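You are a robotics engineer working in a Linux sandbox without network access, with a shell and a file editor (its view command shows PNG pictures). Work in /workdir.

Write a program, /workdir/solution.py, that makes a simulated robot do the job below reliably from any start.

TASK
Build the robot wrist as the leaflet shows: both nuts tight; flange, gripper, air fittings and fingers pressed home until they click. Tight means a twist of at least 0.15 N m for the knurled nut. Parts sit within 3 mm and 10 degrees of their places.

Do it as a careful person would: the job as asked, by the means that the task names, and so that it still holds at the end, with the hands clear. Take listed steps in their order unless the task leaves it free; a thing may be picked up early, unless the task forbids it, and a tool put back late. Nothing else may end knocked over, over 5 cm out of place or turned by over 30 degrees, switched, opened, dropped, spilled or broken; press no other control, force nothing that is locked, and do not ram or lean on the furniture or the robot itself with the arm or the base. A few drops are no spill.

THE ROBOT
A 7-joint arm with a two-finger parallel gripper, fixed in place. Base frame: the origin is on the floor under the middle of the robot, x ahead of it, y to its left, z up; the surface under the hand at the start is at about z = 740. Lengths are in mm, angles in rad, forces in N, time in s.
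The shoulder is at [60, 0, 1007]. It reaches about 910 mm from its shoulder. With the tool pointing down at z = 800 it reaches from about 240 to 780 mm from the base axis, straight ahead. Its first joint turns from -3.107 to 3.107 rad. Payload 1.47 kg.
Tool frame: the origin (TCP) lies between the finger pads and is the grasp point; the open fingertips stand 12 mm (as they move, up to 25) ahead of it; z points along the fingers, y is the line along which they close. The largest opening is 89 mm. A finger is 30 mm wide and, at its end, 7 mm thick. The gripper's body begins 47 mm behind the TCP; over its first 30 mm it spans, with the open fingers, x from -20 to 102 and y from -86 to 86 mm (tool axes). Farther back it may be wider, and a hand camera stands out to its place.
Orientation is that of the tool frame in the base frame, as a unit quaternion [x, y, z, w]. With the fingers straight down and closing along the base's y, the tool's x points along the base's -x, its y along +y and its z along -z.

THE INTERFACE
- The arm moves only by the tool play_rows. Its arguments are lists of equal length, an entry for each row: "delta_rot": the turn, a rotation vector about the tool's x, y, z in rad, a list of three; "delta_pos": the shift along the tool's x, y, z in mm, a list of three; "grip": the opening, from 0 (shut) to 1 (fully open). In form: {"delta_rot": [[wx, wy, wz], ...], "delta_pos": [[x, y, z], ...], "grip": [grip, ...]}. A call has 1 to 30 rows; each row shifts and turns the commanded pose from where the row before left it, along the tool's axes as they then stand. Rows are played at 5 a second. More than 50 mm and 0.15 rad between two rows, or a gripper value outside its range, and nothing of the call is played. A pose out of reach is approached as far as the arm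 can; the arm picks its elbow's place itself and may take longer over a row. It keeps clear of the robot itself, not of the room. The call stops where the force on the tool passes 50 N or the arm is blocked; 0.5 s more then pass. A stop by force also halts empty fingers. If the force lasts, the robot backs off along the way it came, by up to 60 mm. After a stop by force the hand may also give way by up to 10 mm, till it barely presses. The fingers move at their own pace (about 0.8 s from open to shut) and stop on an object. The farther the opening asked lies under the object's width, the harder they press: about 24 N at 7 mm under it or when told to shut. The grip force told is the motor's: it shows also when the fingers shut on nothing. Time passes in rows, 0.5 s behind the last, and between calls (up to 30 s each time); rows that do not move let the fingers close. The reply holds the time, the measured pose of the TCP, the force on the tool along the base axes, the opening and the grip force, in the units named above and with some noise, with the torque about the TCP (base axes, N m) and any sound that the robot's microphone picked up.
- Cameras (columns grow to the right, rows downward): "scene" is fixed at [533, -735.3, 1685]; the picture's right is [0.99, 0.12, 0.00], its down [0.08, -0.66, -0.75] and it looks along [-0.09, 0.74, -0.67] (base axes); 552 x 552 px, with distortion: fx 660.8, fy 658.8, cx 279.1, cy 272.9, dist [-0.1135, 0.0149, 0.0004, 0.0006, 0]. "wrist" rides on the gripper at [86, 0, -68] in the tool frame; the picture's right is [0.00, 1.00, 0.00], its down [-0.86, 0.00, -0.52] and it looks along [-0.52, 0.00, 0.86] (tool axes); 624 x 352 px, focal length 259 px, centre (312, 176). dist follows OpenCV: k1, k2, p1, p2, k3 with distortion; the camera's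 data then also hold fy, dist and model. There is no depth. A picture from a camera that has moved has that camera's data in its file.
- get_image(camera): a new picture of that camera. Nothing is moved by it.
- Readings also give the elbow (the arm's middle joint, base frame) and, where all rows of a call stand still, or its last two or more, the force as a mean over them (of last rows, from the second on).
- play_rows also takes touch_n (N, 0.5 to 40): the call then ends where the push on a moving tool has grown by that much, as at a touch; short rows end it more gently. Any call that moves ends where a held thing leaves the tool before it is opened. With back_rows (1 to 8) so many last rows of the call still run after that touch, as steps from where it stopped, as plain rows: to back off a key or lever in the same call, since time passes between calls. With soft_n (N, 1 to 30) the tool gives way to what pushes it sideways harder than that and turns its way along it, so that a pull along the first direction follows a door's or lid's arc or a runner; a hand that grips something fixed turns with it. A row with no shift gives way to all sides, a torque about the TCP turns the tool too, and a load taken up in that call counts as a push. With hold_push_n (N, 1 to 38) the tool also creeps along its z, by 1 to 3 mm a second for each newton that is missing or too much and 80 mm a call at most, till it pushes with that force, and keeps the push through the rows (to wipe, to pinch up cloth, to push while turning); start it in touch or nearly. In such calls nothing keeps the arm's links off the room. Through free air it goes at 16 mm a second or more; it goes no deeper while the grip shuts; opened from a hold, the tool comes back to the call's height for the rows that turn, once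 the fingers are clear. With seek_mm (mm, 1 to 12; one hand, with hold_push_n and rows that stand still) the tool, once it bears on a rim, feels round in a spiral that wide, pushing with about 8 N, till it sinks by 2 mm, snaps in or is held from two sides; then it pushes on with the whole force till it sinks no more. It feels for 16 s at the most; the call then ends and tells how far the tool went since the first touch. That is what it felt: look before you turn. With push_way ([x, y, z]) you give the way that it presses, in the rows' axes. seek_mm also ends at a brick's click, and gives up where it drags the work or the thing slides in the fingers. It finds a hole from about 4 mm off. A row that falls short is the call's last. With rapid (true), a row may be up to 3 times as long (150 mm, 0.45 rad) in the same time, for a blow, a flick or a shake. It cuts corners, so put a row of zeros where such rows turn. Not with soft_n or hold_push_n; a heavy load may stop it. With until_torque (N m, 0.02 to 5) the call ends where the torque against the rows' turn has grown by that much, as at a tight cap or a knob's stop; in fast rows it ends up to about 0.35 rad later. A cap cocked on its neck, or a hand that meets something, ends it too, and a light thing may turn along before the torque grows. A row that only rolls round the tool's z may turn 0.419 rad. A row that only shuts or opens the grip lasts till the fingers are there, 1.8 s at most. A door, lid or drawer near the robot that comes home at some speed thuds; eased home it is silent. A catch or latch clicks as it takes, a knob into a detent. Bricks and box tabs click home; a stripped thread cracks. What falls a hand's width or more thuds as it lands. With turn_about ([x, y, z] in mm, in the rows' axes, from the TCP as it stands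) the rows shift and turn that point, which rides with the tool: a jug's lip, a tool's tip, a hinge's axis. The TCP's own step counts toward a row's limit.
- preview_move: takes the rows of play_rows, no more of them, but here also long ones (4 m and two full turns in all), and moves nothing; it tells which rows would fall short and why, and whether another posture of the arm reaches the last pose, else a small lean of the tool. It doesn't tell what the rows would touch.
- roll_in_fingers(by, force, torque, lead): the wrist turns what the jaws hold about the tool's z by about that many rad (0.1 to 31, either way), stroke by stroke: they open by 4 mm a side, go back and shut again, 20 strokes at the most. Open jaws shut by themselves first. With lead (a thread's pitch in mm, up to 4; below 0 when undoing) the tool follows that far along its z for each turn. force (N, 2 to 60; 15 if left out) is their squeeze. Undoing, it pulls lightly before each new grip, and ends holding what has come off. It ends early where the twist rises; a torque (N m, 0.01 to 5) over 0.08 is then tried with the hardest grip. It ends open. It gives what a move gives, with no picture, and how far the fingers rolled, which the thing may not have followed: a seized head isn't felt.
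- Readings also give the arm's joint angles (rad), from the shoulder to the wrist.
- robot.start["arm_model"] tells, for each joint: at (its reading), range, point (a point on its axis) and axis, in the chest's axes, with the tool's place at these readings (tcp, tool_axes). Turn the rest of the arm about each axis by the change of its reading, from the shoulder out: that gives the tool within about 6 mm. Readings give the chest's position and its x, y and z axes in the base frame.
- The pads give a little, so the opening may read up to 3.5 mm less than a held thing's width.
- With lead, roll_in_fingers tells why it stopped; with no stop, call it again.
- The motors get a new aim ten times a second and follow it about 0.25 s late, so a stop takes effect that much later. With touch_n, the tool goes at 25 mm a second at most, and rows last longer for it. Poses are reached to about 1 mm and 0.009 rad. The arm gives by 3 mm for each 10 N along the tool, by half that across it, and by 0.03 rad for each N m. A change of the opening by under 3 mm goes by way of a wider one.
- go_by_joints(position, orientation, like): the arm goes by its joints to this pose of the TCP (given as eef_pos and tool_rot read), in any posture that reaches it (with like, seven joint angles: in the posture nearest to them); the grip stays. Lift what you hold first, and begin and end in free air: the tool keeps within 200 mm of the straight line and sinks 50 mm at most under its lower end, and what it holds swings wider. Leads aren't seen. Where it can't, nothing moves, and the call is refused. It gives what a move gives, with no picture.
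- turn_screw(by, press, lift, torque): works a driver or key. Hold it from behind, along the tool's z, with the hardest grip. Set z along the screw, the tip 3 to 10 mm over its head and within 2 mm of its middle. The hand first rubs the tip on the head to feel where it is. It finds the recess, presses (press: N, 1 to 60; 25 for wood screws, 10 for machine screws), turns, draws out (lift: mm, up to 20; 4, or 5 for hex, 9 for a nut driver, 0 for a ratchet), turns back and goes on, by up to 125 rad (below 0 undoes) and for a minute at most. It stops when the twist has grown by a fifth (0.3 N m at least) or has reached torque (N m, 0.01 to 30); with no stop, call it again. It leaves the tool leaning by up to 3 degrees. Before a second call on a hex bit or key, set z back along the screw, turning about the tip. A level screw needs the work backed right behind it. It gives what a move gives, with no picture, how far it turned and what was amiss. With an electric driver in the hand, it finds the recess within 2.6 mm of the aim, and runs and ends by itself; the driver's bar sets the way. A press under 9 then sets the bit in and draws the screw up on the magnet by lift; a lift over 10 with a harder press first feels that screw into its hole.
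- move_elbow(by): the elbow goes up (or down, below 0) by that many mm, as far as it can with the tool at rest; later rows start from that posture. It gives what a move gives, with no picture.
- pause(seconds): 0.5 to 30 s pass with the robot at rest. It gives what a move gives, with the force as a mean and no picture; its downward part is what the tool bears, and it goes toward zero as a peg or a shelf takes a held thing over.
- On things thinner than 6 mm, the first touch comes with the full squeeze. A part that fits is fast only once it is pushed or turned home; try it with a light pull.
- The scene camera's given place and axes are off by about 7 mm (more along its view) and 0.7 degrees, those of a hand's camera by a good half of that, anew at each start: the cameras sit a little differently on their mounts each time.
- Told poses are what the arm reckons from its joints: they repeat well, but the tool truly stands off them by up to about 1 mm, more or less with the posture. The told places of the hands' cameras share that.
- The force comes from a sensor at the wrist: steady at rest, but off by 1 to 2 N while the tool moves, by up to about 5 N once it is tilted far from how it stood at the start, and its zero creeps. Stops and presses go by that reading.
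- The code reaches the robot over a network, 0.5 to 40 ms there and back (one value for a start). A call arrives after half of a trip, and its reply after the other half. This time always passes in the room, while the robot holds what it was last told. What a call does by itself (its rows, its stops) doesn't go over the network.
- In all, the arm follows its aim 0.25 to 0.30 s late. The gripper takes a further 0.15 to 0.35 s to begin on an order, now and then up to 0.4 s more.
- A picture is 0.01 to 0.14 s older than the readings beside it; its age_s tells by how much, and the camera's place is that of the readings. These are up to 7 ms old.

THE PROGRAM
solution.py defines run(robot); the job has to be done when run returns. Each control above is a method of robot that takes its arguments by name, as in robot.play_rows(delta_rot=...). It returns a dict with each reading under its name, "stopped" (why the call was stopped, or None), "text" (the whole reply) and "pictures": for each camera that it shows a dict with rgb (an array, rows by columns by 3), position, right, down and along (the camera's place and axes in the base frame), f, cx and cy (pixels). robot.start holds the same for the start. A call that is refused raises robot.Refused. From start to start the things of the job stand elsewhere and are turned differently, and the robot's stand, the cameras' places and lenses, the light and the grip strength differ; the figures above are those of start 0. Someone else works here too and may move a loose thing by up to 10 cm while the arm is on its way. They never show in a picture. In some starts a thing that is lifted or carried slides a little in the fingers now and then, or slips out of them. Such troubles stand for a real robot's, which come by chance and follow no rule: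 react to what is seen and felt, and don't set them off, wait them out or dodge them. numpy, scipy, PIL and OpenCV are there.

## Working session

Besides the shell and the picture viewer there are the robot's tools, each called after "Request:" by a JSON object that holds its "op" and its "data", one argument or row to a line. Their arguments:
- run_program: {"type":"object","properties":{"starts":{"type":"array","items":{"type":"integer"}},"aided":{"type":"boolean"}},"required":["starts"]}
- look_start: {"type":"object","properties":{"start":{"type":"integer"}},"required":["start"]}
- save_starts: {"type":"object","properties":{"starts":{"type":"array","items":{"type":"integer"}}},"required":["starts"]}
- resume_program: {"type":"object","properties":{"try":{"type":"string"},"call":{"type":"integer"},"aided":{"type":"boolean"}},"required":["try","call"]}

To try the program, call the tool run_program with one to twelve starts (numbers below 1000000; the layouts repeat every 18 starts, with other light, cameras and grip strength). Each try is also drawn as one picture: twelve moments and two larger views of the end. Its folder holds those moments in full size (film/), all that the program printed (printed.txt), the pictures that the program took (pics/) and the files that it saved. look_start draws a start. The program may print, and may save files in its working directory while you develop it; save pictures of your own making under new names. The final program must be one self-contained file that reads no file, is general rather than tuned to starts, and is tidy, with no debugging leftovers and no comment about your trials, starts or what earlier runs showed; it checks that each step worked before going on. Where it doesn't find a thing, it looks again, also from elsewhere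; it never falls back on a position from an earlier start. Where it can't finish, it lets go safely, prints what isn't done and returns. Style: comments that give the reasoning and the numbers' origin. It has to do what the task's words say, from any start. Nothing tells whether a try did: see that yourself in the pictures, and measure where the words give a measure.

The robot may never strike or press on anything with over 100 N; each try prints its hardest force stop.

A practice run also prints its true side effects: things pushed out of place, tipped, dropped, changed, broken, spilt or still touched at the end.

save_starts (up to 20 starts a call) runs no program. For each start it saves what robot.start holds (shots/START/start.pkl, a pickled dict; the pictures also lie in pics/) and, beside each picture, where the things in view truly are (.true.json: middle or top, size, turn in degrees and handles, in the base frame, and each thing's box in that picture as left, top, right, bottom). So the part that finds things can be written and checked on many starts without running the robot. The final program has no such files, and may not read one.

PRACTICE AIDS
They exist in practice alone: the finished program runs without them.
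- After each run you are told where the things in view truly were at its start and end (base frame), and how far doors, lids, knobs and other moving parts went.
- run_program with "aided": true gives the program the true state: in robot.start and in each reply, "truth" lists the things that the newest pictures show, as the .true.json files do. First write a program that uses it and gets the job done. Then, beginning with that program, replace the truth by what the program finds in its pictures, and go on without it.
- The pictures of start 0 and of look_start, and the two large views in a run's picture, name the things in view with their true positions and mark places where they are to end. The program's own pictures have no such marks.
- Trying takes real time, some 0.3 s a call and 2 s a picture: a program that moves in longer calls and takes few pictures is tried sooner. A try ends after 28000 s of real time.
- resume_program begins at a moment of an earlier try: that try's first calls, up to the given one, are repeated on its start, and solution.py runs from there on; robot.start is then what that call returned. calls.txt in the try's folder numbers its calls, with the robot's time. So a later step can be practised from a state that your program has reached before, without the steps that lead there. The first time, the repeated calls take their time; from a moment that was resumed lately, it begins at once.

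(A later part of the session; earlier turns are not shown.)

View /workdir/tmp/a.png

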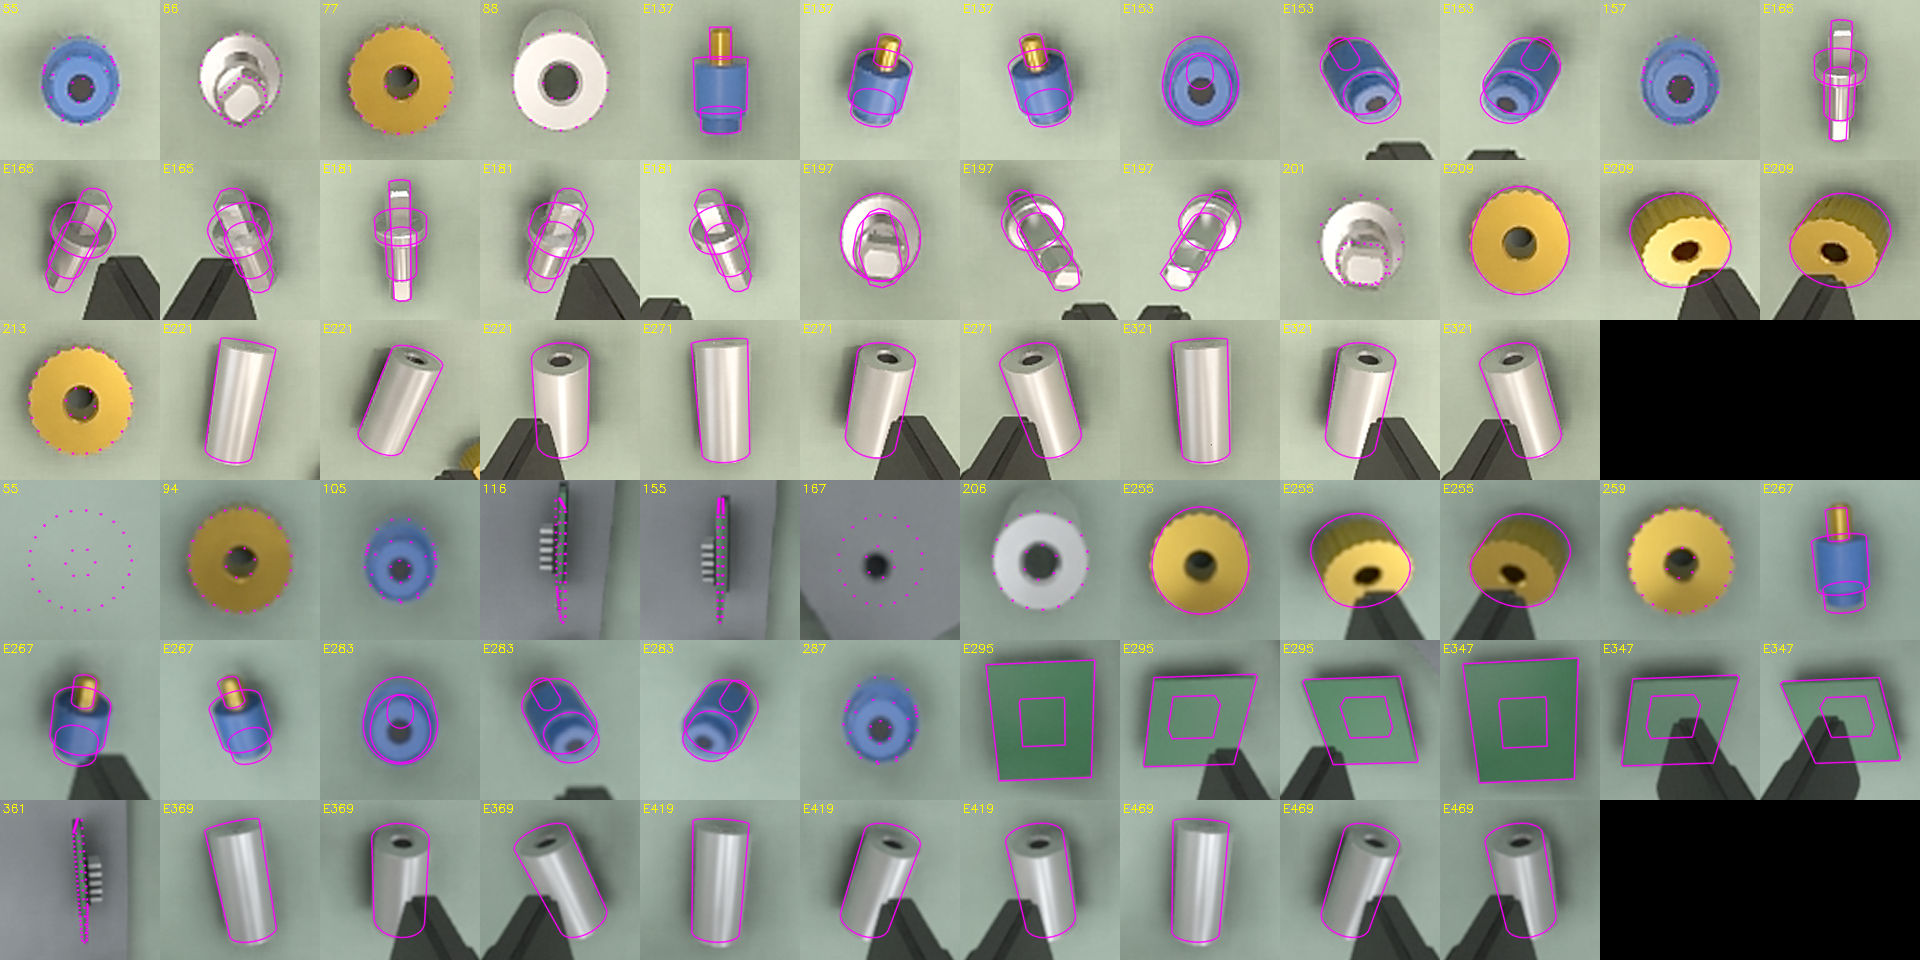

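View /workdir/tmp/b.png

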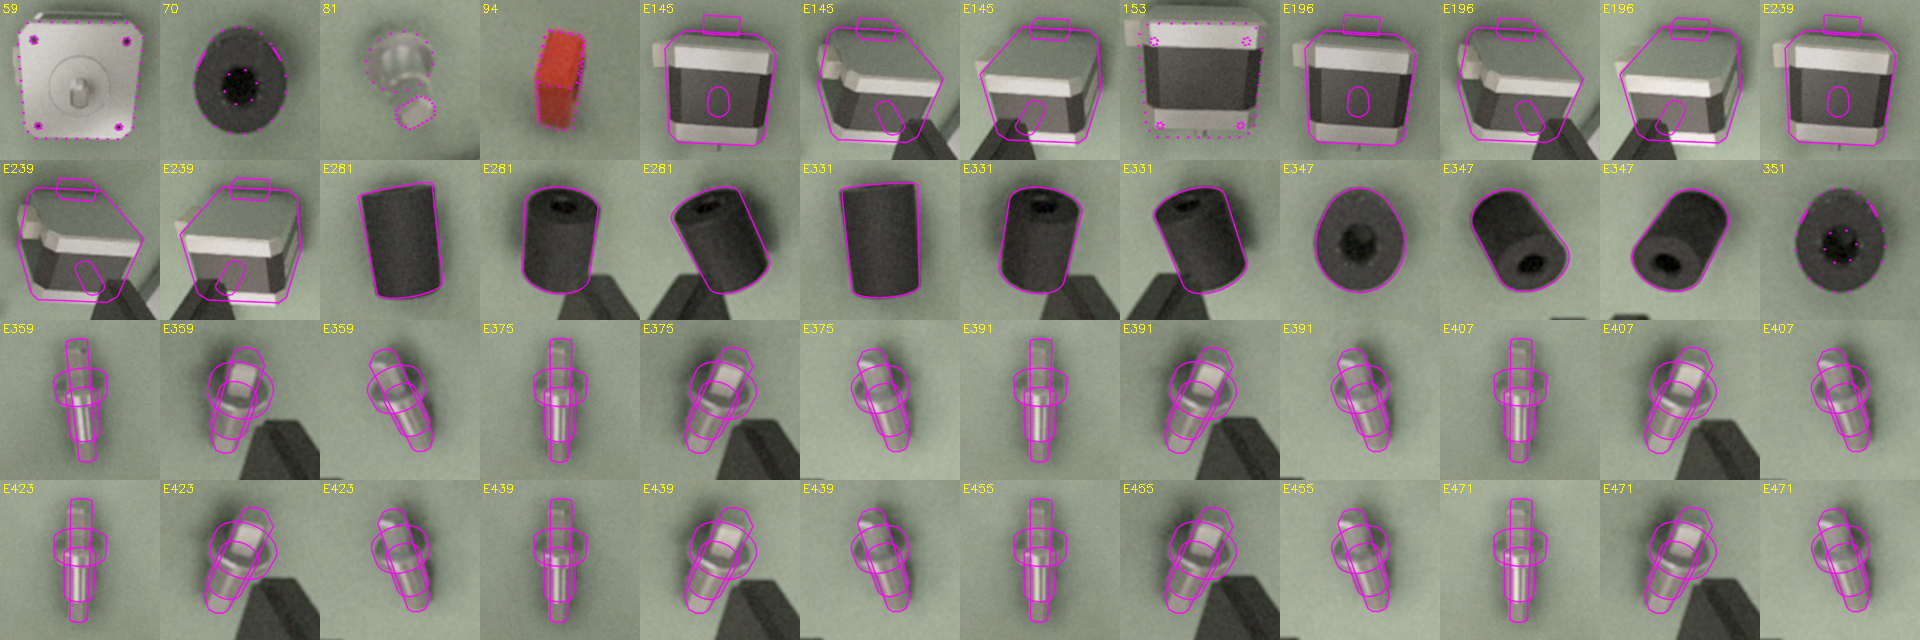

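```bash
cd /workdir && wc -l src/*.py dev_tail.py && cat mk.sh && cat src/10_base.py src/20_parts.py
```

```text
  128 src/10_base.py
  184 src/20_parts.py
  163 src/30_arm.py
  248 src/40_vision.py
  289 src/50_survey.py
  182 src/60_plan.py
  617 src/70_job.py
   95 dev_tail.py
 1906 total
#!/bin/bash
# [EXP=file] [NUTS=1] mk.sh LAST [state file]
cd /workdir; cat src/*.py dev_tail.py $EXP > solution.py
echo "LAST=${1:-99}" >> solution.py
[ -z "$NUTS" ] && echo "SKIP_NUTS=True" >> solution.py
if [ -n "$2" ]; then echo "RESUME='/workdir/$2'" >> solution.py; python3 -c "import pickle;print('call',pickle.load(open('$2','rb'))['n'])"; else echo "RESUME=None" >> solution.py; fi
python3 -m py_compile solution.py
"""Builds the robot wrist of the leaflet.

The wrist camera surveys the table and is then calibrated on the wrist frame. Each part
in turn is looked at closely, gripped, checked in the hand, felt into its place and
checked there, by the height at which it stopped, by its click and by a new picture.

Lengths are in mm and angles in rad. Poses are 4 x 4 matrices in the base frame.
"""
import re
from dataclasses import dataclass, field

import cv2
import numpy as np
from scipy.spatial.transform import Rotation

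TABLE = 740.0  # height of the work surface, from the task
DEG = np.pi / 180


class Trouble(Exception):
    """A step did not go as planned. The text says what was seen or felt."""


# ---------------------------------------------------------------------------- geometry

def pose(x=0.0, y=0.0, z=0.0, yaw=0.0):
    c, s = np.cos(yaw), np.sin(yaw)
    return np.array([[c, -s, 0, x], [s, c, 0, y], [0, 0, 1, z], [0, 0, 0, 1.0]])


def turn(rotvec):
    T = np.eye(4)
    T[:3, :3] = cv2.Rodrigues(np.asarray(rotvec, float))[0]
    return T


def inv(T):
    out = np.eye(4)
    out[:3, :3] = T[:3, :3].T
    out[:3, 3] = -T[:3, :3].T @ T[:3, 3]
    return out


def apply(T, points):
    return np.asarray(points, float) @ T[:3, :3].T + T[:3, 3]


def shifted(T, x=0.0, y=0.0, z=0.0):
    """The pose moved along the base's axes."""
    return pose(x, y, z) @ T


def yaw_of(T):
    return np.arctan2(T[1, 0], T[0, 0])


def lean_of(tool):
    return np.arcsin(tool[2, 0])


def tilt_of(tool):
    return np.arctan2(-tool[2, 1], -tool[2, 2])


def at_height(T, z):
    return shifted(T, z=z - T[2, 3])


def wrap(angle, period=2 * np.pi):
    return (angle + period / 2) % period - period / 2


def rotvec_of(T):
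    return Rotation.from_matrix(T[:3, :3]).as_rotvec()


def apart(A, B):
    """Distance of two poses, seen from above."""
    return float(np.hypot(*(A[:2, 3] - B[:2, 3])))


def pointing_down(x, y, z, yaw, lean=0.0, tilt=0.0):
    """A tool pose: its x (the camera's side) along yaw, its fingers leaning that way.

    The tilt is about that x; it sets one finger lower than the other.
    """
    return pose(x, y, z, yaw) @ np.diag([1.0, -1, -1, 1]) @ turn([0, lean, 0]) @ turn([tilt, 0, 0])


def disc(radius, x=0.0, y=0.0):
    a = np.arange(32) * np.pi / 16
    return np.c_[x + radius * np.cos(a), y + radius * np.sin(a)]


def slab(length, width, corner=0.0, x=0.0, y=0.0):
    """A rectangle with cut corners."""
    a, b, c = length / 2, width / 2, corner
    half = [(a, c - b), (a, b - c), (a - c, b), (c - a, b)] if c else [(a, -b), (a, b)]
    return np.vstack([half, -np.array(half)]) + [x, y]


def key(radius, flat):
    """A round section with two flats, which face along y."""
    a = np.arcsin(flat / radius) * np.array([-1, -1 / 3, 1 / 3, 1])
    half = radius * np.c_[np.cos(a), np.sin(a)]
    return np.vstack([half, -half])


def along_loop(corners, step):
    """Evenly spaced samples of a closed polygon; a row is a point and its tangent."""
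    sides = np.roll(corners, -1, 0) - corners
    lengths = np.linalg.norm(sides, axis=1) + 1e-9
    ends = np.cumsum(lengths)
    count = max(12, 2 * int(ends[-1] / step / 2))
    s = (np.arange(count) + 0.5) * ends[-1] / count
    i = np.searchsorted(ends, s)
    tangents = sides[i] / lengths[i, None]
    return np.c_[corners[i] + tangents * (s - ends[i] + lengths[i])[:, None], tangents]


def rim(outline, z, step=1.5):
    return along_loop(np.c_[outline, np.full(len(outline), z)], step)


def prism(outline, low, high):
    return np.vstack([np.c_[outline, np.full(len(outline), z)] for z in (low, high)])


# --------------------------------------------------------------------------- the parts
# All sizes were measured on close pictures of the parts. A part's origin is the middle of
# its underside, and its axes are those that it has in the finished wrist: x along the
# line of the two rods, y away from the board's socket.

@dataclass
class Fall:
    """A way in which a part can come to rest on the table, other than upright."""
    width: float              # between the pads
    pinch: float = None       # where along it the fingers' lower corner goes; None on its head
    spin: float = 0.0         # its turn about its own axis: at 0 its +x side is down
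    dip: float = 0.0          # how its top end slopes down
    tips: float = 0.0         # height of what the fingertips must stay over


@dataclass(eq=False)
class Kind:
    colour: str
    solids: list              # convex pieces: what it hides and what the hand must miss
    rims: list                # edges that are seen from above
    outline: int = None       # the solid whose silhouette is fitted as well
    turns: int = 0            # how often it repeats in a full turn; 0: it is round
    rests: float = 0.0        # height of its underside over the table, as laid out
    width: float = 0.0        # between the pads, along its y
    length: float = None      # the same along its x, if it has flats
    tips: float = 0.0         # how far down it the fingertips go: as far as its seat lets them
    lead: float = 0.0         # how far over its seat it first meets the wrist
    sunk: float = -np.inf     # how far its seat lies under the face on which the fingers land
    key: float = 1.0          # how far from its axis it is held against turning there
    pierced: bool = False     # a rod or a shaft stands out of it there
    clicks: bool = False
    falls: tuple = ()
    fall: Fall = None         # a fallen part is a kind of its own, see fallen()
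    stance: np.ndarray = None

    def __post_init__(self):
        self.rims = np.vstack(self.rims + [np.zeros((0, 6))])
        points = np.vstack(self.solids)
        self.height, self.radius = points[:, 2].max(), np.hypot(*points[:, :2].T).max()
        self.stances = [self] + [self.fallen(fall) for fall in self.falls]

    def span(self, grip):
        """Its size between the pads, for the tool posed so in its axes."""
        return abs(grip[1, 1]) * self.width + abs(grip[0, 1]) * self.length if self.length else self.width

    def fallen(self, fall):
        """The part lying over the origin with its top end toward +x, or on its head.

        The stance of that kind is the pose of the part's own axes in it.
        """
        lies = fall.pinch is not None
        T = turn([0, np.pi / 2 + fall.dip if lies else np.pi, 0]) @ pose(z=-self.height / 2, yaw=fall.spin)
        T = shifted(T, z=-apply(T, np.vstack(self.solids))[:, 2].min())
        return Kind(self.colour, [apply(T, solid) for solid in self.solids], [], outline=0,
                    turns=1 if lies else self.turns, width=fall.width, tips=fall.tips,
                    length=self.height if lies else self.length, fall=fall, stance=T)


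ROD = 46.0        # the rods stand this far from the frame's middle
ROD_TOP = 113.0
DECK = 20.0       # top of the frame's black plate, on which the stack is built
SOCKET = -37.0    # y of the board's socket
THREAD = 6.0      # a nut slides down its rod to this far over the plate; the pitch is 1 mm
SIDES = (1, -1)
PLATE = slab(114, 52, 10)

KINDS = {
    "frame": Kind(
        "any", [prism(slab(160, 130, 6), 0, 9), prism(slab(118, 82, 8, y=-7), 9, DECK),
         prism(slab(50, 50), DECK, 28), prism(slab(47, 11, y=SOCKET), DECK, 29)]
        + [prism(disc(3, s * ROD), DECK, ROD_TOP) for s in SIDES],
        [rim(slab(160.3, 130.2, 6), 9, 4), rim(slab(118, 82, 8, y=-7), 17.7, 3),
         rim(slab(47.5, 11.4, y=SOCKET), 28.6, 2)], turns=1),
    "holder": Kind(
        "grey", [prism(slab(180, 100, 4), 0, 10), prism(disc(8, 62, 30), 10, 26)],
        [rim(slab(180.2, 100, 4), 10, 4)]
        + [rim(slab(8.6, 12.6, x=x, y=-30), 10, 1) for x in (-62, -22)], turns=1),
    # An A3 sheet that leans back by 28 degrees against its prop; the origin is at its foot.
    "leaflet": Kind(
        "any", [np.c_[np.vstack([slab(200, 420, x=100), slab(4, 420, x=140)]), [0] * 4 + [265] * 4]],
        [], turns=1),
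    "plate rest": Kind(
        "grey", [prism(slab(10, 150, x=32 * s), 0, 12) for s in SIDES] + [prism(slab(54, 12), 0, 3)],
        [rim(slab(10, 150, x=32 * s), 12, 4) for s in SIDES], turns=2),
    "stepper motor": Kind(
        "grey", [prism(slab(42, 42, 4), 0, 38), prism(disc(4), 38, 51),
                 prism(slab(16, 7, y=24.5), 3, 12)],
        [rim(slab(42, 42, 4), 37.8, 2)]
        + [rim(disc(1.2, 15.5 * a, 15.5 * b), 38.5) for a in SIDES for b in SIDES],
        turns=1, width=42, length=42, tips=14.5, lead=10, key=21,
        falls=(Fall(42, 30), Fall(42, 30, np.pi / 2), Fall(42, 30, np.pi))),
    "driver board": Kind(
        "green", [prism(slab(36, 1.6), 0, 42), prism(slab(16, 6, y=-3.8), 13, 29)],
        [rim(slab(36, 1.6), 42)], outline=0,
        turns=1, rests=4, width=1.6, length=36, tips=31, lead=9, key=18,
        falls=(Fall(16, 21, -np.pi / 2, tips=1.6), Fall(36, 26, np.pi / 2))),
    "long spacer": Kind(
        "grey", [prism(disc(9), 0, 38)], [rim(disc(9), 37.8), rim(disc(3.2), 37.8)],
        width=18, tips=26, lead=ROD_TOP - DECK, pierced=True, falls=(Fall(18, 22),)),
    "motor plate": Kind(
        "grey", [prism(PLATE, 0, 6)],
        [rim(PLATE, 6, 3), rim(disc(11.6), 6, 2)] + [rim(disc(3.4, s * ROD), 6) for s in SIDES],
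        turns=2, rests=12, width=52, length=114, tips=-0.5, lead=ROD_TOP - 58, key=ROD,
        pierced=True),
    "shaft coupling": Kind(
        "orange", [prism(disc(10), 0, 24)], [rim(disc(10), 24), rim(key(5.25, 4.2), 24, 0.6)],
        turns=2, width=20, tips=7.5, lead=10, key=4, falls=(Fall(20, 18),)),
    # Fallen, the shaft rests on its collar and on its top end.
    "output shaft": Kind(
        "grey", [prism(disc(8), 10, 15), prism(disc(5), 15, 29), prism(key(4, 3), 0, 38)],
        [rim(disc(8), 14.3), rim(key(4.05, 3), 37.3, 0.5)],
        turns=2, width=10, tips=16.5, lead=10, key=4, falls=(Fall(10, 23, dip=12 * DEG),)),
    "short spacer": Kind(
        "black", [prism(disc(8.9), 0.3, 23.7)], [rim(disc(3.2), 23.7)], outline=0,
        width=18, tips=4, lead=ROD_TOP - 64, pierced=True, falls=(Fall(18, 18),)),
    "bearing plate": Kind(
        "black", [prism(PLATE, 0, 7.7)],
        [rim(disc(13.1), 7.7, 3)] + [rim(disc(3.3, s * ROD), 7.7) for s in SIDES], outline=0,
        turns=2, rests=12, width=52, length=114, tips=-7, lead=ROD_TOP - 88, key=ROD,
        pierced=True),
    "ball bearing": Kind(
        "grey", [prism(disc(13), 0, 8)], [rim(disc(r), 8) for r in (13, 10.8, 7.2)],
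        rests=19, width=26, tips=-2, lead=20, sunk=5, pierced=True, falls=(Fall(26, 8),)),
    "knurled nut": Kind(
        "yellow", [prism(disc(10.7), 0.3, 12.7)], [rim(disc(10.7), 12.7), rim(disc(3.1), 12.7)],
        width=22, tips=2, lead=ROD_TOP - 102, pierced=True, falls=(Fall(22, 12),)),
    "tool flange": Kind(
        "grey", [prism(disc(20), 0, 10)] + [prism(disc(2.5, 13 * s), 10, 17) for s in SIDES],
        [rim(disc(20), 9.7, 2), rim(key(4.3, 3.3), 9.7, 1)]
        + [rim(disc(2.5, 13 * s), 16.2) for s in SIDES],
        turns=2, width=40, tips=0, lead=9, key=4, clicks=True),
    "gripper body": Kind(
        "red", [prism(slab(56, 46, 5), 0.3, 29.5)],
        [rim(slab(7.9, 11.7, x=19 * s), 29.6) for s in SIDES]
        + [rim(disc(2.3, y=14 * s), 29.5) for s in SIDES], outline=0,
        turns=2, width=46, length=56, tips=6, lead=7, key=13, clicks=True),
    "air fitting": Kind(
        "blue", [prism(disc(6), 6, 16.5), prism(disc(4.7), 16.5, 21), prism(disc(2.3), 0, 6)],
        [rim(disc(1.7), 21.3), rim(disc(4.7), 20.3)], outline=0,
        width=12, tips=8.5, lead=6, clicks=True, falls=(Fall(12, 15), Fall(12, tips=5))),
    "gripper finger": Kind(
        "red", [prism(slab(12, 18, 1.3), 9, 40.5), prism(slab(8, 12), 0, 42)],
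        [rim(slab(12, 17.6, 1.4), 40.3)], outline=0,
        turns=2, width=18, length=12, tips=25, lead=8, key=6, clicks=True,
        falls=(Fall(18, 24), Fall(12, 22, np.pi / 2), Fall(18, tips=18))),
}

# The leaflet's order: each part with the place of its underside in the frame's axes.
STEPS = [
    ("stepper motor", 0, 0, DECK), ("driver board", 0, SOCKET, DECK),
    ("long spacer", ROD, 0, DECK), ("long spacer", -ROD, 0, DECK),
    ("motor plate", 0, 0, 58), ("shaft coupling", 0, 0, 59), ("output shaft", 0, 0, 73),
    ("short spacer", ROD, 0, 64), ("short spacer", -ROD, 0, 64),
    ("bearing plate", 0, 0, 88), ("ball bearing", 0, 0, 91),
    ("knurled nut", ROD, 0, 96 + THREAD), ("knurled nut", -ROD, 0, 96 + THREAD),
    ("tool flange", 0, 0, 102), ("gripper body", 0, 0, 112),
    ("air fitting", 0, 14, 135), ("air fitting", 0, -14, 135),
    ("gripper finger", 19, 0, 134), ("gripper finger", -19, 0, 134),
]
# Two parts wait on the holder, in its axes: the board in a slot, the bearing on a peg.
ON_HOLDER = {"driver board": pose(0, 28, 4), "ball bearing": pose(62, 30, 19)}
PLATES = ("bearing plate", "motor plate")


@dataclass(eq=False)
class Thing:
    name: str
    pose: np.ndarray
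    kind: Kind = None
    ground: float = TABLE  # height of the face around it
    moved: bool = False    # it has turned up in a new place, and may have fallen over
    examined: bool = False

    def __post_init__(self):
        self.kind = self.kind or KINDS[self.name]

    def solids(self):
        return [apply(self.pose, solid) for solid in self.kind.solids]


def solids_of(things):
    return [solid for thing in things if thing for solid in thing.solids()]
```

```bash
cd /workdir && cat src/30_arm.py src/40_vision.py
```

```text
# ----------------------------------------------------------------------------- the arm

OPEN = 89.0
SHOULDER = np.array([60.0, 0.0, 1007.0])
# From robot.start["arm_model"]: shoulder to elbow, elbow to wrist, and the wrist's place
# beside the tool's axis and behind the TCP.
UPPER_ARM, FOREARM, WRIST_ASIDE, WRIST_BEHIND = 297.7, 351.2, 76.0, 247.0
WRIST_SIZE = 60.0  # a ball round the wrist that holds its housing
ROLL_LIMIT, BEND_LIMIT = 2.9, -1.4  # the last joint ends at 3.05, the one before at -1.66


def tip_length(opening):
    """How far the fingertips stand ahead of the TCP: they swing on links 54 mm long."""
    return 25.25 - 54.3 + np.sqrt(54.3 ** 2 - ((opening - 19) / 2) ** 2)


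def spare_reach(tool):
    """By how much the arm could still stretch in this pose; below 0 it is out of reach."""
    x, y, z = apply(inv(tool), SHOULDER)
    return UPPER_ARM + FOREARM - np.hypot(np.hypot(x, y) - WRIST_ASIDE, z + WRIST_BEHIND)


def bearing_of(T):
    return np.arctan2(T[1, 3] - SHOULDER[1], T[0, 3] - SHOULDER[0])


def roll_of(tool):
    """About the last joint's angle: 0 with the camera facing away from the robot."""
    return wrap(bearing_of(tool) - yaw_of(tool))


def within_reach(tool):
    """The pose, drawn in toward the robot till the elbow keeps a slight bend."""
    b = bearing_of(tool)
    while spare_reach(tool) < 4:
        tool = shifted(tool, -2 * np.cos(b), -2 * np.sin(b))
    return tool


def wrist_of(tool):
    """Where the wrist is with the whole arm in one upright plane, and the tool's lean in it."""
    out = pose(yaw=bearing_of(tool))[:3, 0]
    lean = np.arcsin(tool[:3, 2] @ out)
    aside = np.cos(lean) * out + [0, 0, np.sin(lean)]
    return tool[:3, 3] - WRIST_BEHIND * tool[:3, 2] - WRIST_ASIDE * aside, lean


def elbow_up(tool):
    """Joint angles near the pose, with the elbow far from the things on the table."""
    b, (wrist, lean) = bearing_of(tool), wrist_of(tool)
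    wrist = apply(pose(yaw=-b), wrist - SHOULDER)
    d = min(np.linalg.norm(wrist), UPPER_ARM + FOREARM - 0.1)
    rise = np.arccos((UPPER_ARM ** 2 + d ** 2 - FOREARM ** 2) / (2 * UPPER_ARM * d))
    bend = np.arccos((d ** 2 - UPPER_ARM ** 2 - FOREARM ** 2) / (2 * UPPER_ARM * FOREARM))
    # The elbow's offsets turn the two links by 0.177 and 0.223 rad against their joints.
    q2 = np.arctan2(wrist[0], wrist[2]) - rise - 0.177
    q4 = bend + 0.4
    return [b, q2, 0.0, q4, 0.0, np.pi - lean - q2 - q4, roll_of(tool)]


class Arm:
    """Moves the tool to absolute poses.

    Rows count from the commanded pose, not from the measured one, so that is kept here:
    aiming from the measured pose would add the last move's error to the next.
    """

    def __init__(self, robot):
        self.robot = robot
        self.latched = 0  # catches heard to snap shut, less those heard to pop open
        self.read(robot.start)
        self.aim = self.tool.copy()
        self.grip = OPEN

    def read(self, reply):
        self.reply = reply
        self.tool = turn(Rotation.from_quat(reply["tool_rot"]).as_rotvec())
        self.tool[:3, 3] = reply["eef_pos"]
        self.opening = reply["opening"]
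        self.force = np.array(reply.get("mean force", reply["force"]), float)
        heard = str(reply.get("heard", ""))
        self.latched += heard.count("snap") - heard.count("pop")
        return reply["stopped"]

    def call(self, control, **arguments):
        """A control that moves the tool by itself; rows go on from where it ends."""
        stopped = self.read(getattr(self.robot, control)(**arguments))
        self.aim = self.tool.copy()
        return stopped

    def play(self, poses, **options):
        """Plays one row to each pose and returns why the arm stopped, if it did."""
        for first in range(0, len(poses), 30):
            path = [self.aim] + list(poses[first:first + 30])
            rows = [inv(a) @ b for a, b in zip(path, path[1:])]
            stopped = self.read(self.robot.play_rows(
                delta_rot=[rotvec_of(row).tolist() for row in rows],
                delta_pos=[row[:3, 3].tolist() for row in rows],
                grip=[self.grip / OPEN] * len(rows), **options))
            self.aim = path[-1].copy()
            if stopped and "row's line" in stopped:
                way = path[-1][:3, 3] - path[0][:3, 3]
                way /= np.linalg.norm(way) + 1e-9
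                self.aim[:3, 3] += way * (way @ (self.tool[:3, 3] - self.aim[:3, 3]))
            elif stopped or "hold_push_n" in options or "soft_n" in options:
                self.aim = self.tool.copy()
            if stopped:
                return stopped
        return None

    def line(self, start, end, step):
        shift, spin = end[:3, 3] - start[:3, 3], rotvec_of(inv(start) @ end)
        count = int(max(np.linalg.norm(shift) / step, np.linalg.norm(spin) / 0.12)) + 1
        return [shifted(start @ turn(spin * k / count), *(shift * k / count))
                for k in range(1, count + 1)]

    def move(self, *corners, step=30, halts=1):
        """Straight through free air by way of the corners, with so many still rows at each."""
        path, start = [], self.aim
        for corner in corners:
            path += self.line(start, corner, step) + [corner] * halts
            start = corner
        stopped = self.play(path)
        if not stopped and self.missed(start) > 1.5:
            self.aim = self.tool.copy()
            stopped = self.play(self.line(self.aim, start, step) + [start])
        if stopped or self.missed(start) > 3.5:
            self.aim = self.tool.copy()
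            raise Trouble("the arm stopped on its way: " + (stopped or "it fell short"))

    def missed(self, tool):
        return np.linalg.norm(self.tool[:3, 3] - tool[:3, 3])

    def feel(self, force, *legs):
        """Along the legs till the push has grown by that force. True if it has.

        A leg is a pose and the length of a row on the way to it. The arm stops a good
        row late, so short rows make a soft touch.
        """
        path, start = [], self.aim
        for end, step in legs:
            path += self.line(start, end, step)
            start = end
        return bool(self.play(path + [start], touch_n=force))

    def swing(self, tool):
        """A long move high over the table, ending with the elbow up."""
        try:
            stopped = self.call("go_by_joints", position=tool[:3, 3].tolist(),
                                orientation=Rotation.from_matrix(tool[:3, :3]).as_quat().tolist(),
                                like=[float(q) for q in elbow_up(tool)])
        except self.robot.Refused as why:
            log("REFUSED", tool, why)
            return self.move(tool)
        if stopped:
            raise Trouble("the arm stopped on its way: " + stopped)
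        self.aim = tool.copy()

    def fingers(self, opening):
        self.grip = float(np.clip(opening, 0, OPEN))
        self.play([self.aim])


# ------------------------------------------------------------------------------ seeing

class View:
    """A picture of the wrist camera, and the hand as it stood then."""

    def __init__(self, picture, arm, mount):
        self.rgb = np.asarray(picture["rgb"])
        self.focal = picture["f"]
        self.centre = np.array([picture["cx"], picture["cy"]], float)
        axes = np.array([picture["right"], picture["down"], picture["along"]], float).T
        self.told = turn(Rotation.from_matrix(axes).as_rotvec())
        self.told[:3, 3] = picture["position"]
        self.tool, self.opening = arm.tool.copy(), arm.opening
        self.remount(mount)
        # Brightness, greenness and warmth, all as logarithms so that shade changes little.
        # Bare metal can be as bright as the green table, so greenness counts threefold.
        r, g, b = cv2.split(np.log(cv2.GaussianBlur(self.rgb.astype(np.float32), (0, 0), 0.6) + 25))
        self.tones = cv2.merge([(r + g + b) / 3, 3 * (g - (r + b) / 2), r - b])

    def remount(self, mount):
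        """Sets the camera's true pose from its shift and turn against the told one."""
        self.camera = self.told @ pose(*mount[:3]) @ turn(mount[3:])
        self.to_camera = inv(self.camera)

    def project(self, points):
        p = apply(self.to_camera, points)
        return p[..., :2] / np.maximum(p[..., 2:], 1) * self.focal + self.centre

    def on_level(self, pixels, z):
        """The points at that height which the pixels show."""
        xy = (np.asarray(pixels, float) - self.centre) / self.focal
        rays = np.concatenate([xy, np.ones_like(xy[..., :1])], -1) @ self.camera[:3, :3].T
        eye = self.camera[:3, 3]
        return eye + rays * (z - eye[2]) / np.minimum(rays[..., 2:], -0.01)

    def paint(self, solids, grow=0):
        """A mask of the pixels that the convex solids cover."""
        mask = np.zeros(self.rgb.shape[:2], np.uint8)
        for solid in solids:
            hull = cv2.convexHull(np.clip(self.project(solid), -2000, 2000).astype(np.float32))
            cv2.fillConvexPoly(mask, np.round(hull * 16).astype(np.int32), 1, shift=4)
        return cv2.dilate(mask, np.ones((2 * grow + 1,) * 2, np.uint8)) if grow else mask

    def own_fingers(self):
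        """The hand's fingers as solids: 7 mm thick at the end, wider toward their links."""
        tip, gap = tip_length(self.opening), self.opening / 2
        section = [(gap, tip), (gap + 8, tip), (gap + 19, tip - 45), (gap, tip - 62)]
        links = [(gap, tip - 44), (gap + 45, tip - 50), (gap + 45, -60), (gap - 5, -60)]
        return [apply(self.tool, [(x, s * y, z) for x in (-15.5, 15.5) for y, z in piece])
                for s in SIDES for piece in (section, links)]

    def cover(self, solids=(), fingers=True):
        """A mask of what can't be seen: behind the solids and along the picture's border."""
        mask = self.paint(list(solids) + (self.own_fingers() if fingers else []), grow=3)
        mask[:3] = mask[-3:] = mask[:, :3] = mask[:, -3:] = 1
        return mask

    def normals(self, edges, T):
        """Where edge samples of a thing in pose T lie in the picture, and their normals."""
        at = self.project(apply(T, edges[:, :3]))
        way = self.project(apply(T, edges[:, :3] + 0.1 * edges[:, 3:])) - at
        way /= np.linalg.norm(way, axis=1, keepdims=True) + 1e-9
        return at, np.c_[way[:, 1], -way[:, 0]]

    def edges(self, kind, T):
        """The samples of a part's edges that this view can show."""
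        if kind.outline is None:
            return kind.rims
        solid = kind.solids[kind.outline]
        order = cv2.convexHull(self.project(apply(T, solid)).astype(np.float32), returnPoints=False)
        silhouette = along_loop(solid[order[:, 0]], max(1.5, np.ptp(solid[:, 0]) / 40))
        return np.vstack([kind.rims, silhouette])

    def nearest_edges(self, at, normals, reach):
        """Offset (px) and strength of the strongest step near each sample, along its normal."""
        steps = np.arange(-reach - 1, reach + 1.01, 0.5)
        across = at[:, None] + normals[:, None] * steps[:, None]
        sideways = np.c_[-normals[:, 1], normals[:, 0]][:, None]
        profile = sum(sample(self.tones, across + k * sideways) for k in (-1, 0, 1)) / 3
        slope = np.linalg.norm(profile[:, 2:] - profile[:, :-2], axis=2)
        steps = steps[1:-1]
        best = np.argmax((slope * np.exp(-0.5 * (steps / reach) ** 2))[:, 1:-1], 1) + 1
        a, b, c = (slope[np.arange(len(at)), best + k] for k in (-1, 0, 1))
        offset = steps[best] + 0.5 * np.clip(0.5 * (a - c) / np.minimum(a - 2 * b + c, -1e-6), -1, 1)
        # Grain alone gives slopes of up to about 0.03 a pixel; 0.1 is a plain edge.
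        return offset, np.clip(b / 0.1, 0, 1) * (b > 0.03) * (np.abs(offset) < reach)

    def edge_field(self, blur):
        """The structure tensor, scaled so that every clear edge counts the same."""
        tones = cv2.GaussianBlur(self.tones, (0, 0), blur)
        gx, gy = (cv2.Sobel(tones, cv2.CV_32F, *d, scale=1 / 8) for d in ((1, 0), (0, 1)))
        xx, xy, yy = (gx * gx).sum(2), (gx * gy).sum(2), (gy * gy).sum(2)
        return cv2.merge([xx, xy, yy]) / (xx + yy + (0.06 / blur) ** 2)[..., None]


def sample(image, pixels, how=cv2.INTER_CUBIC):
    pixels = np.asarray(pixels, np.float32)
    grid = pixels if pixels.ndim == 3 else pixels[None]
    values = cv2.remap(image, grid, None, how, borderMode=cv2.BORDER_REPLICATE)
    return values if pixels.ndim == 3 else values[0]


def search(view, kind, guess, radius, yaws, cover):
    """The pose near the guess whose edges best lie on edges of the picture."""
    depth = apply(view.to_camera, apply(guess, [0, 0, kind.height]))[2]
    step = max(1.8 * depth / view.focal, radius / 20)
    tensor = view.edge_field(max(1.0, 0.6 * step * view.focal / depth))
    tensor[cover > 0] = [0.15, 0, 0.15]  # what is hidden speaks neither for nor against
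    ticks = np.arange(-np.ceil(radius / step), np.ceil(radius / step) + 1) * step
    shifts = np.array([(x, y, 0) for x in ticks for y in ticks if np.hypot(x, y) <= radius + step])
    best = (-1.0, guess)
    for yaw in yaws:
        T = guess @ pose(yaw=yaw)
        edges = view.edges(kind, T)
        edges = edges[::1 + len(edges) // 130]
        nx, ny = view.normals(edges, T)[1].T
        pixels = view.project(apply(T, edges[:, :3]) + shifts[:, None])
        t = sample(tensor, pixels, cv2.INTER_LINEAR)
        scores = (t[..., 0] * nx * nx + 2 * t[..., 1] * nx * ny + t[..., 2] * ny * ny).mean(1)
        if scores.max() > best[0]:
            best = (scores.max(), shifted(T, *shifts[scores.argmax()]))
    return best[1]


def fit(views, covers, kind, place, spreads, reaches=(3, 2, 1.5, 1.5, 1.5)):
    """Fits a part's edges to the pictures, to a fraction of a pixel.

    place(x) gives the pose for the parameters x, which are expected near 0 within their
    spreads. Returns x and the share of the visible edge samples that lie on an edge.
    """
    spreads = np.array(spreads, float)
    x, share = np.zeros(len(spreads)), 0.0
    for reach in reaches:
        T, found, offsets = place(x), [], []
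        for view, cover in zip(views, covers):
            edges = view.edges(kind, T)
            at, normals = view.normals(edges, T)
            seen = sample(cover, at, cv2.INTER_NEAREST) == 0
            if seen.any():
                offset, weight = view.nearest_edges(at[seen], normals[seen], reach)
                goal = at[seen] + normals[seen] * offset[:, None]
                found.append((view, edges[seen, :3], goal, normals[seen] * weight[:, None]))
                offsets.append(np.where(weight > 0.4, np.abs(offset), 9))
        if sum(map(len, offsets)) < 12:
            return x, 0.0
        share = float(np.mean(np.concatenate(offsets) < 1.0))

        def misfit(x):
            T = place(x)
            return np.concatenate([((view.project(apply(T, points)) - goal) * normals).sum(1)
                                   for view, points, goal, normals in found])

        # Gauss-Newton in units of the spreads. Samples that caught a wrong edge are
        # weighted down (Cauchy); a pixel of misfit counts as much as one spread.
        now = misfit(x)
        slopes = np.array([misfit(x + 1e-3 * d) - now for d in np.diag(spreads)]).T / 1e-3
        change = np.zeros(len(x))
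        for _ in range(8):
            weights = 1 / (1 + ((now + slopes @ change) / max(0.35, reach / 4)) ** 2)
            change = -np.linalg.solve(slopes.T * weights @ slopes + np.eye(len(x)),
                                      slopes.T @ (weights * now) + x / spreads)
        x = x + change * spreads
    return x, share


def locate(view, kind, guess, radius, swing=0.0, hidden=(), rise=1e-3):
    """Finds an upright part within radius and swing of a guess; gives its pose and share.

    rise is how uncertain its height is. Only a large part's size in the picture tells that.
    """
    cover = view.cover(hidden)
    start = guess
    if radius > 0:
        size = np.abs(kind.rims[:, :2]).max()
        count = int(np.ceil(swing / min(12 * DEG, 2.0 / size))) if kind.turns else 0
        start = search(view, kind, guess, radius, np.linspace(-swing, swing, 2 * count + 1)
                       if count else [0.0], cover)
    spreads = np.array([3, 3, rise, 0.3 if kind.turns else 1e-4])
    x, share = fit([view], [cover], kind, lambda x: start @ pose(*x), spreads)
    return start @ pose(*x), share


def settle(views, kind, guess, load=()):
    """Refines a rough pose of a large thing in many pictures, trying half a turn as well.

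    The load is what stands on it, posed in its axes. Gives the pose and its share.
    """
    results = []
    for start in (guess, guess @ pose(yaw=np.pi)):
        hidden = [apply(start, solid) for solid in solids_of(load)]
        x, share = fit(views, [view.cover(hidden) for view in views], kind,
                       lambda x: start @ pose(x[0], x[1], 0, x[2]), (5, 5, 0.1), (5, 3, 2, 1.5))
        results.append((start @ pose(x[0], x[1], 0, x[2]), share))
    return max(results, key=lambda result: result[1])


def calibrate(close, far, guess):
    """The camera's true place on its mount, from pictures of the frame from all round.

    The task gives the mount's error as some 4 mm, more along the view, and 0.4 degrees.
    Returns the mount's six numbers and the share of edge samples that agree with them.
    """
    kind = KINDS["frame"]

    def alone(view, yaw):
        return max((locate(view, kind, guess @ pose(z=z, yaw=yaw), 24, 6 * DEG, rise=8)
                    for z in (-12, 0, 12)), key=lambda result: result[1])

    found = max(([alone(view, yaw) for view in close] for yaw in (0, np.pi)),
                key=lambda results: sum(share for _, share in results))
    # Each picture by itself misplaces the frame by the camera's shift, which turns with
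    # the hand. That gives a first value of the shift and of the frame's true place.
    rows = np.vstack([share ** 2 * np.c_[np.eye(3)[:, :2], -view.told[:3, :3], T[:3, 3] - [0, 0, TABLE]]
                      for view, (T, share) in zip(close, found)])
    first = np.linalg.lstsq(rows[:, :5], rows[:, 5], rcond=None)[0]
    frame = pose(*first[:2], TABLE, yaw_of(max(found, key=lambda result: result[1])[0]))
    mount, views = np.r_[first[2:], 0, 0, 0], close + far

    def place(x):
        for view in views:
            view.remount(mount + x[3:])
        return frame @ pose(x[0], x[1], 0, x[2])

    x, share = fit(views, [view.cover() for view in views], kind, place,
                   [5, 5, 0.1] + [4] * 3 + [0.4 * DEG] * 3, (5, 4, 3, 2, 1.5, 1.5))
    return mount + x[3:], share


def face_plug(views, motor):
    """The motor's pose, turned by quarters till its model's plug lies on the real one.

    The plug is cream, and on the other sides the green table shows in its place. If it
    is on none of the sides in view, it is on the hidden one.
    """
    plug = [(x, y, 12) for x in (-5, 0, 5) for y in (24, 26)]
    body = apply(motor, KINDS["stepper motor"].solids[0])
    covers = [view.cover() | view.paint([body], grow=1) for view in views]
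    sides, greens = [motor @ pose(yaw=k * np.pi / 2) for k in range(4)], []
    for T in sides:
        values = []
        for view, cover in zip(views, covers):
            at = view.project(apply(T, plug))
            values += list(sample(view.tones, at)[sample(cover, at, cv2.INTER_NEAREST) == 0, 1])
        greens.append(np.median(values) if len(values) > 2 else np.nan)
    log("   plug", np.array(greens))
    return sides[np.argmin(np.nan_to_num(greens, nan=0.65 * np.nanmax(greens + [0])))]
```

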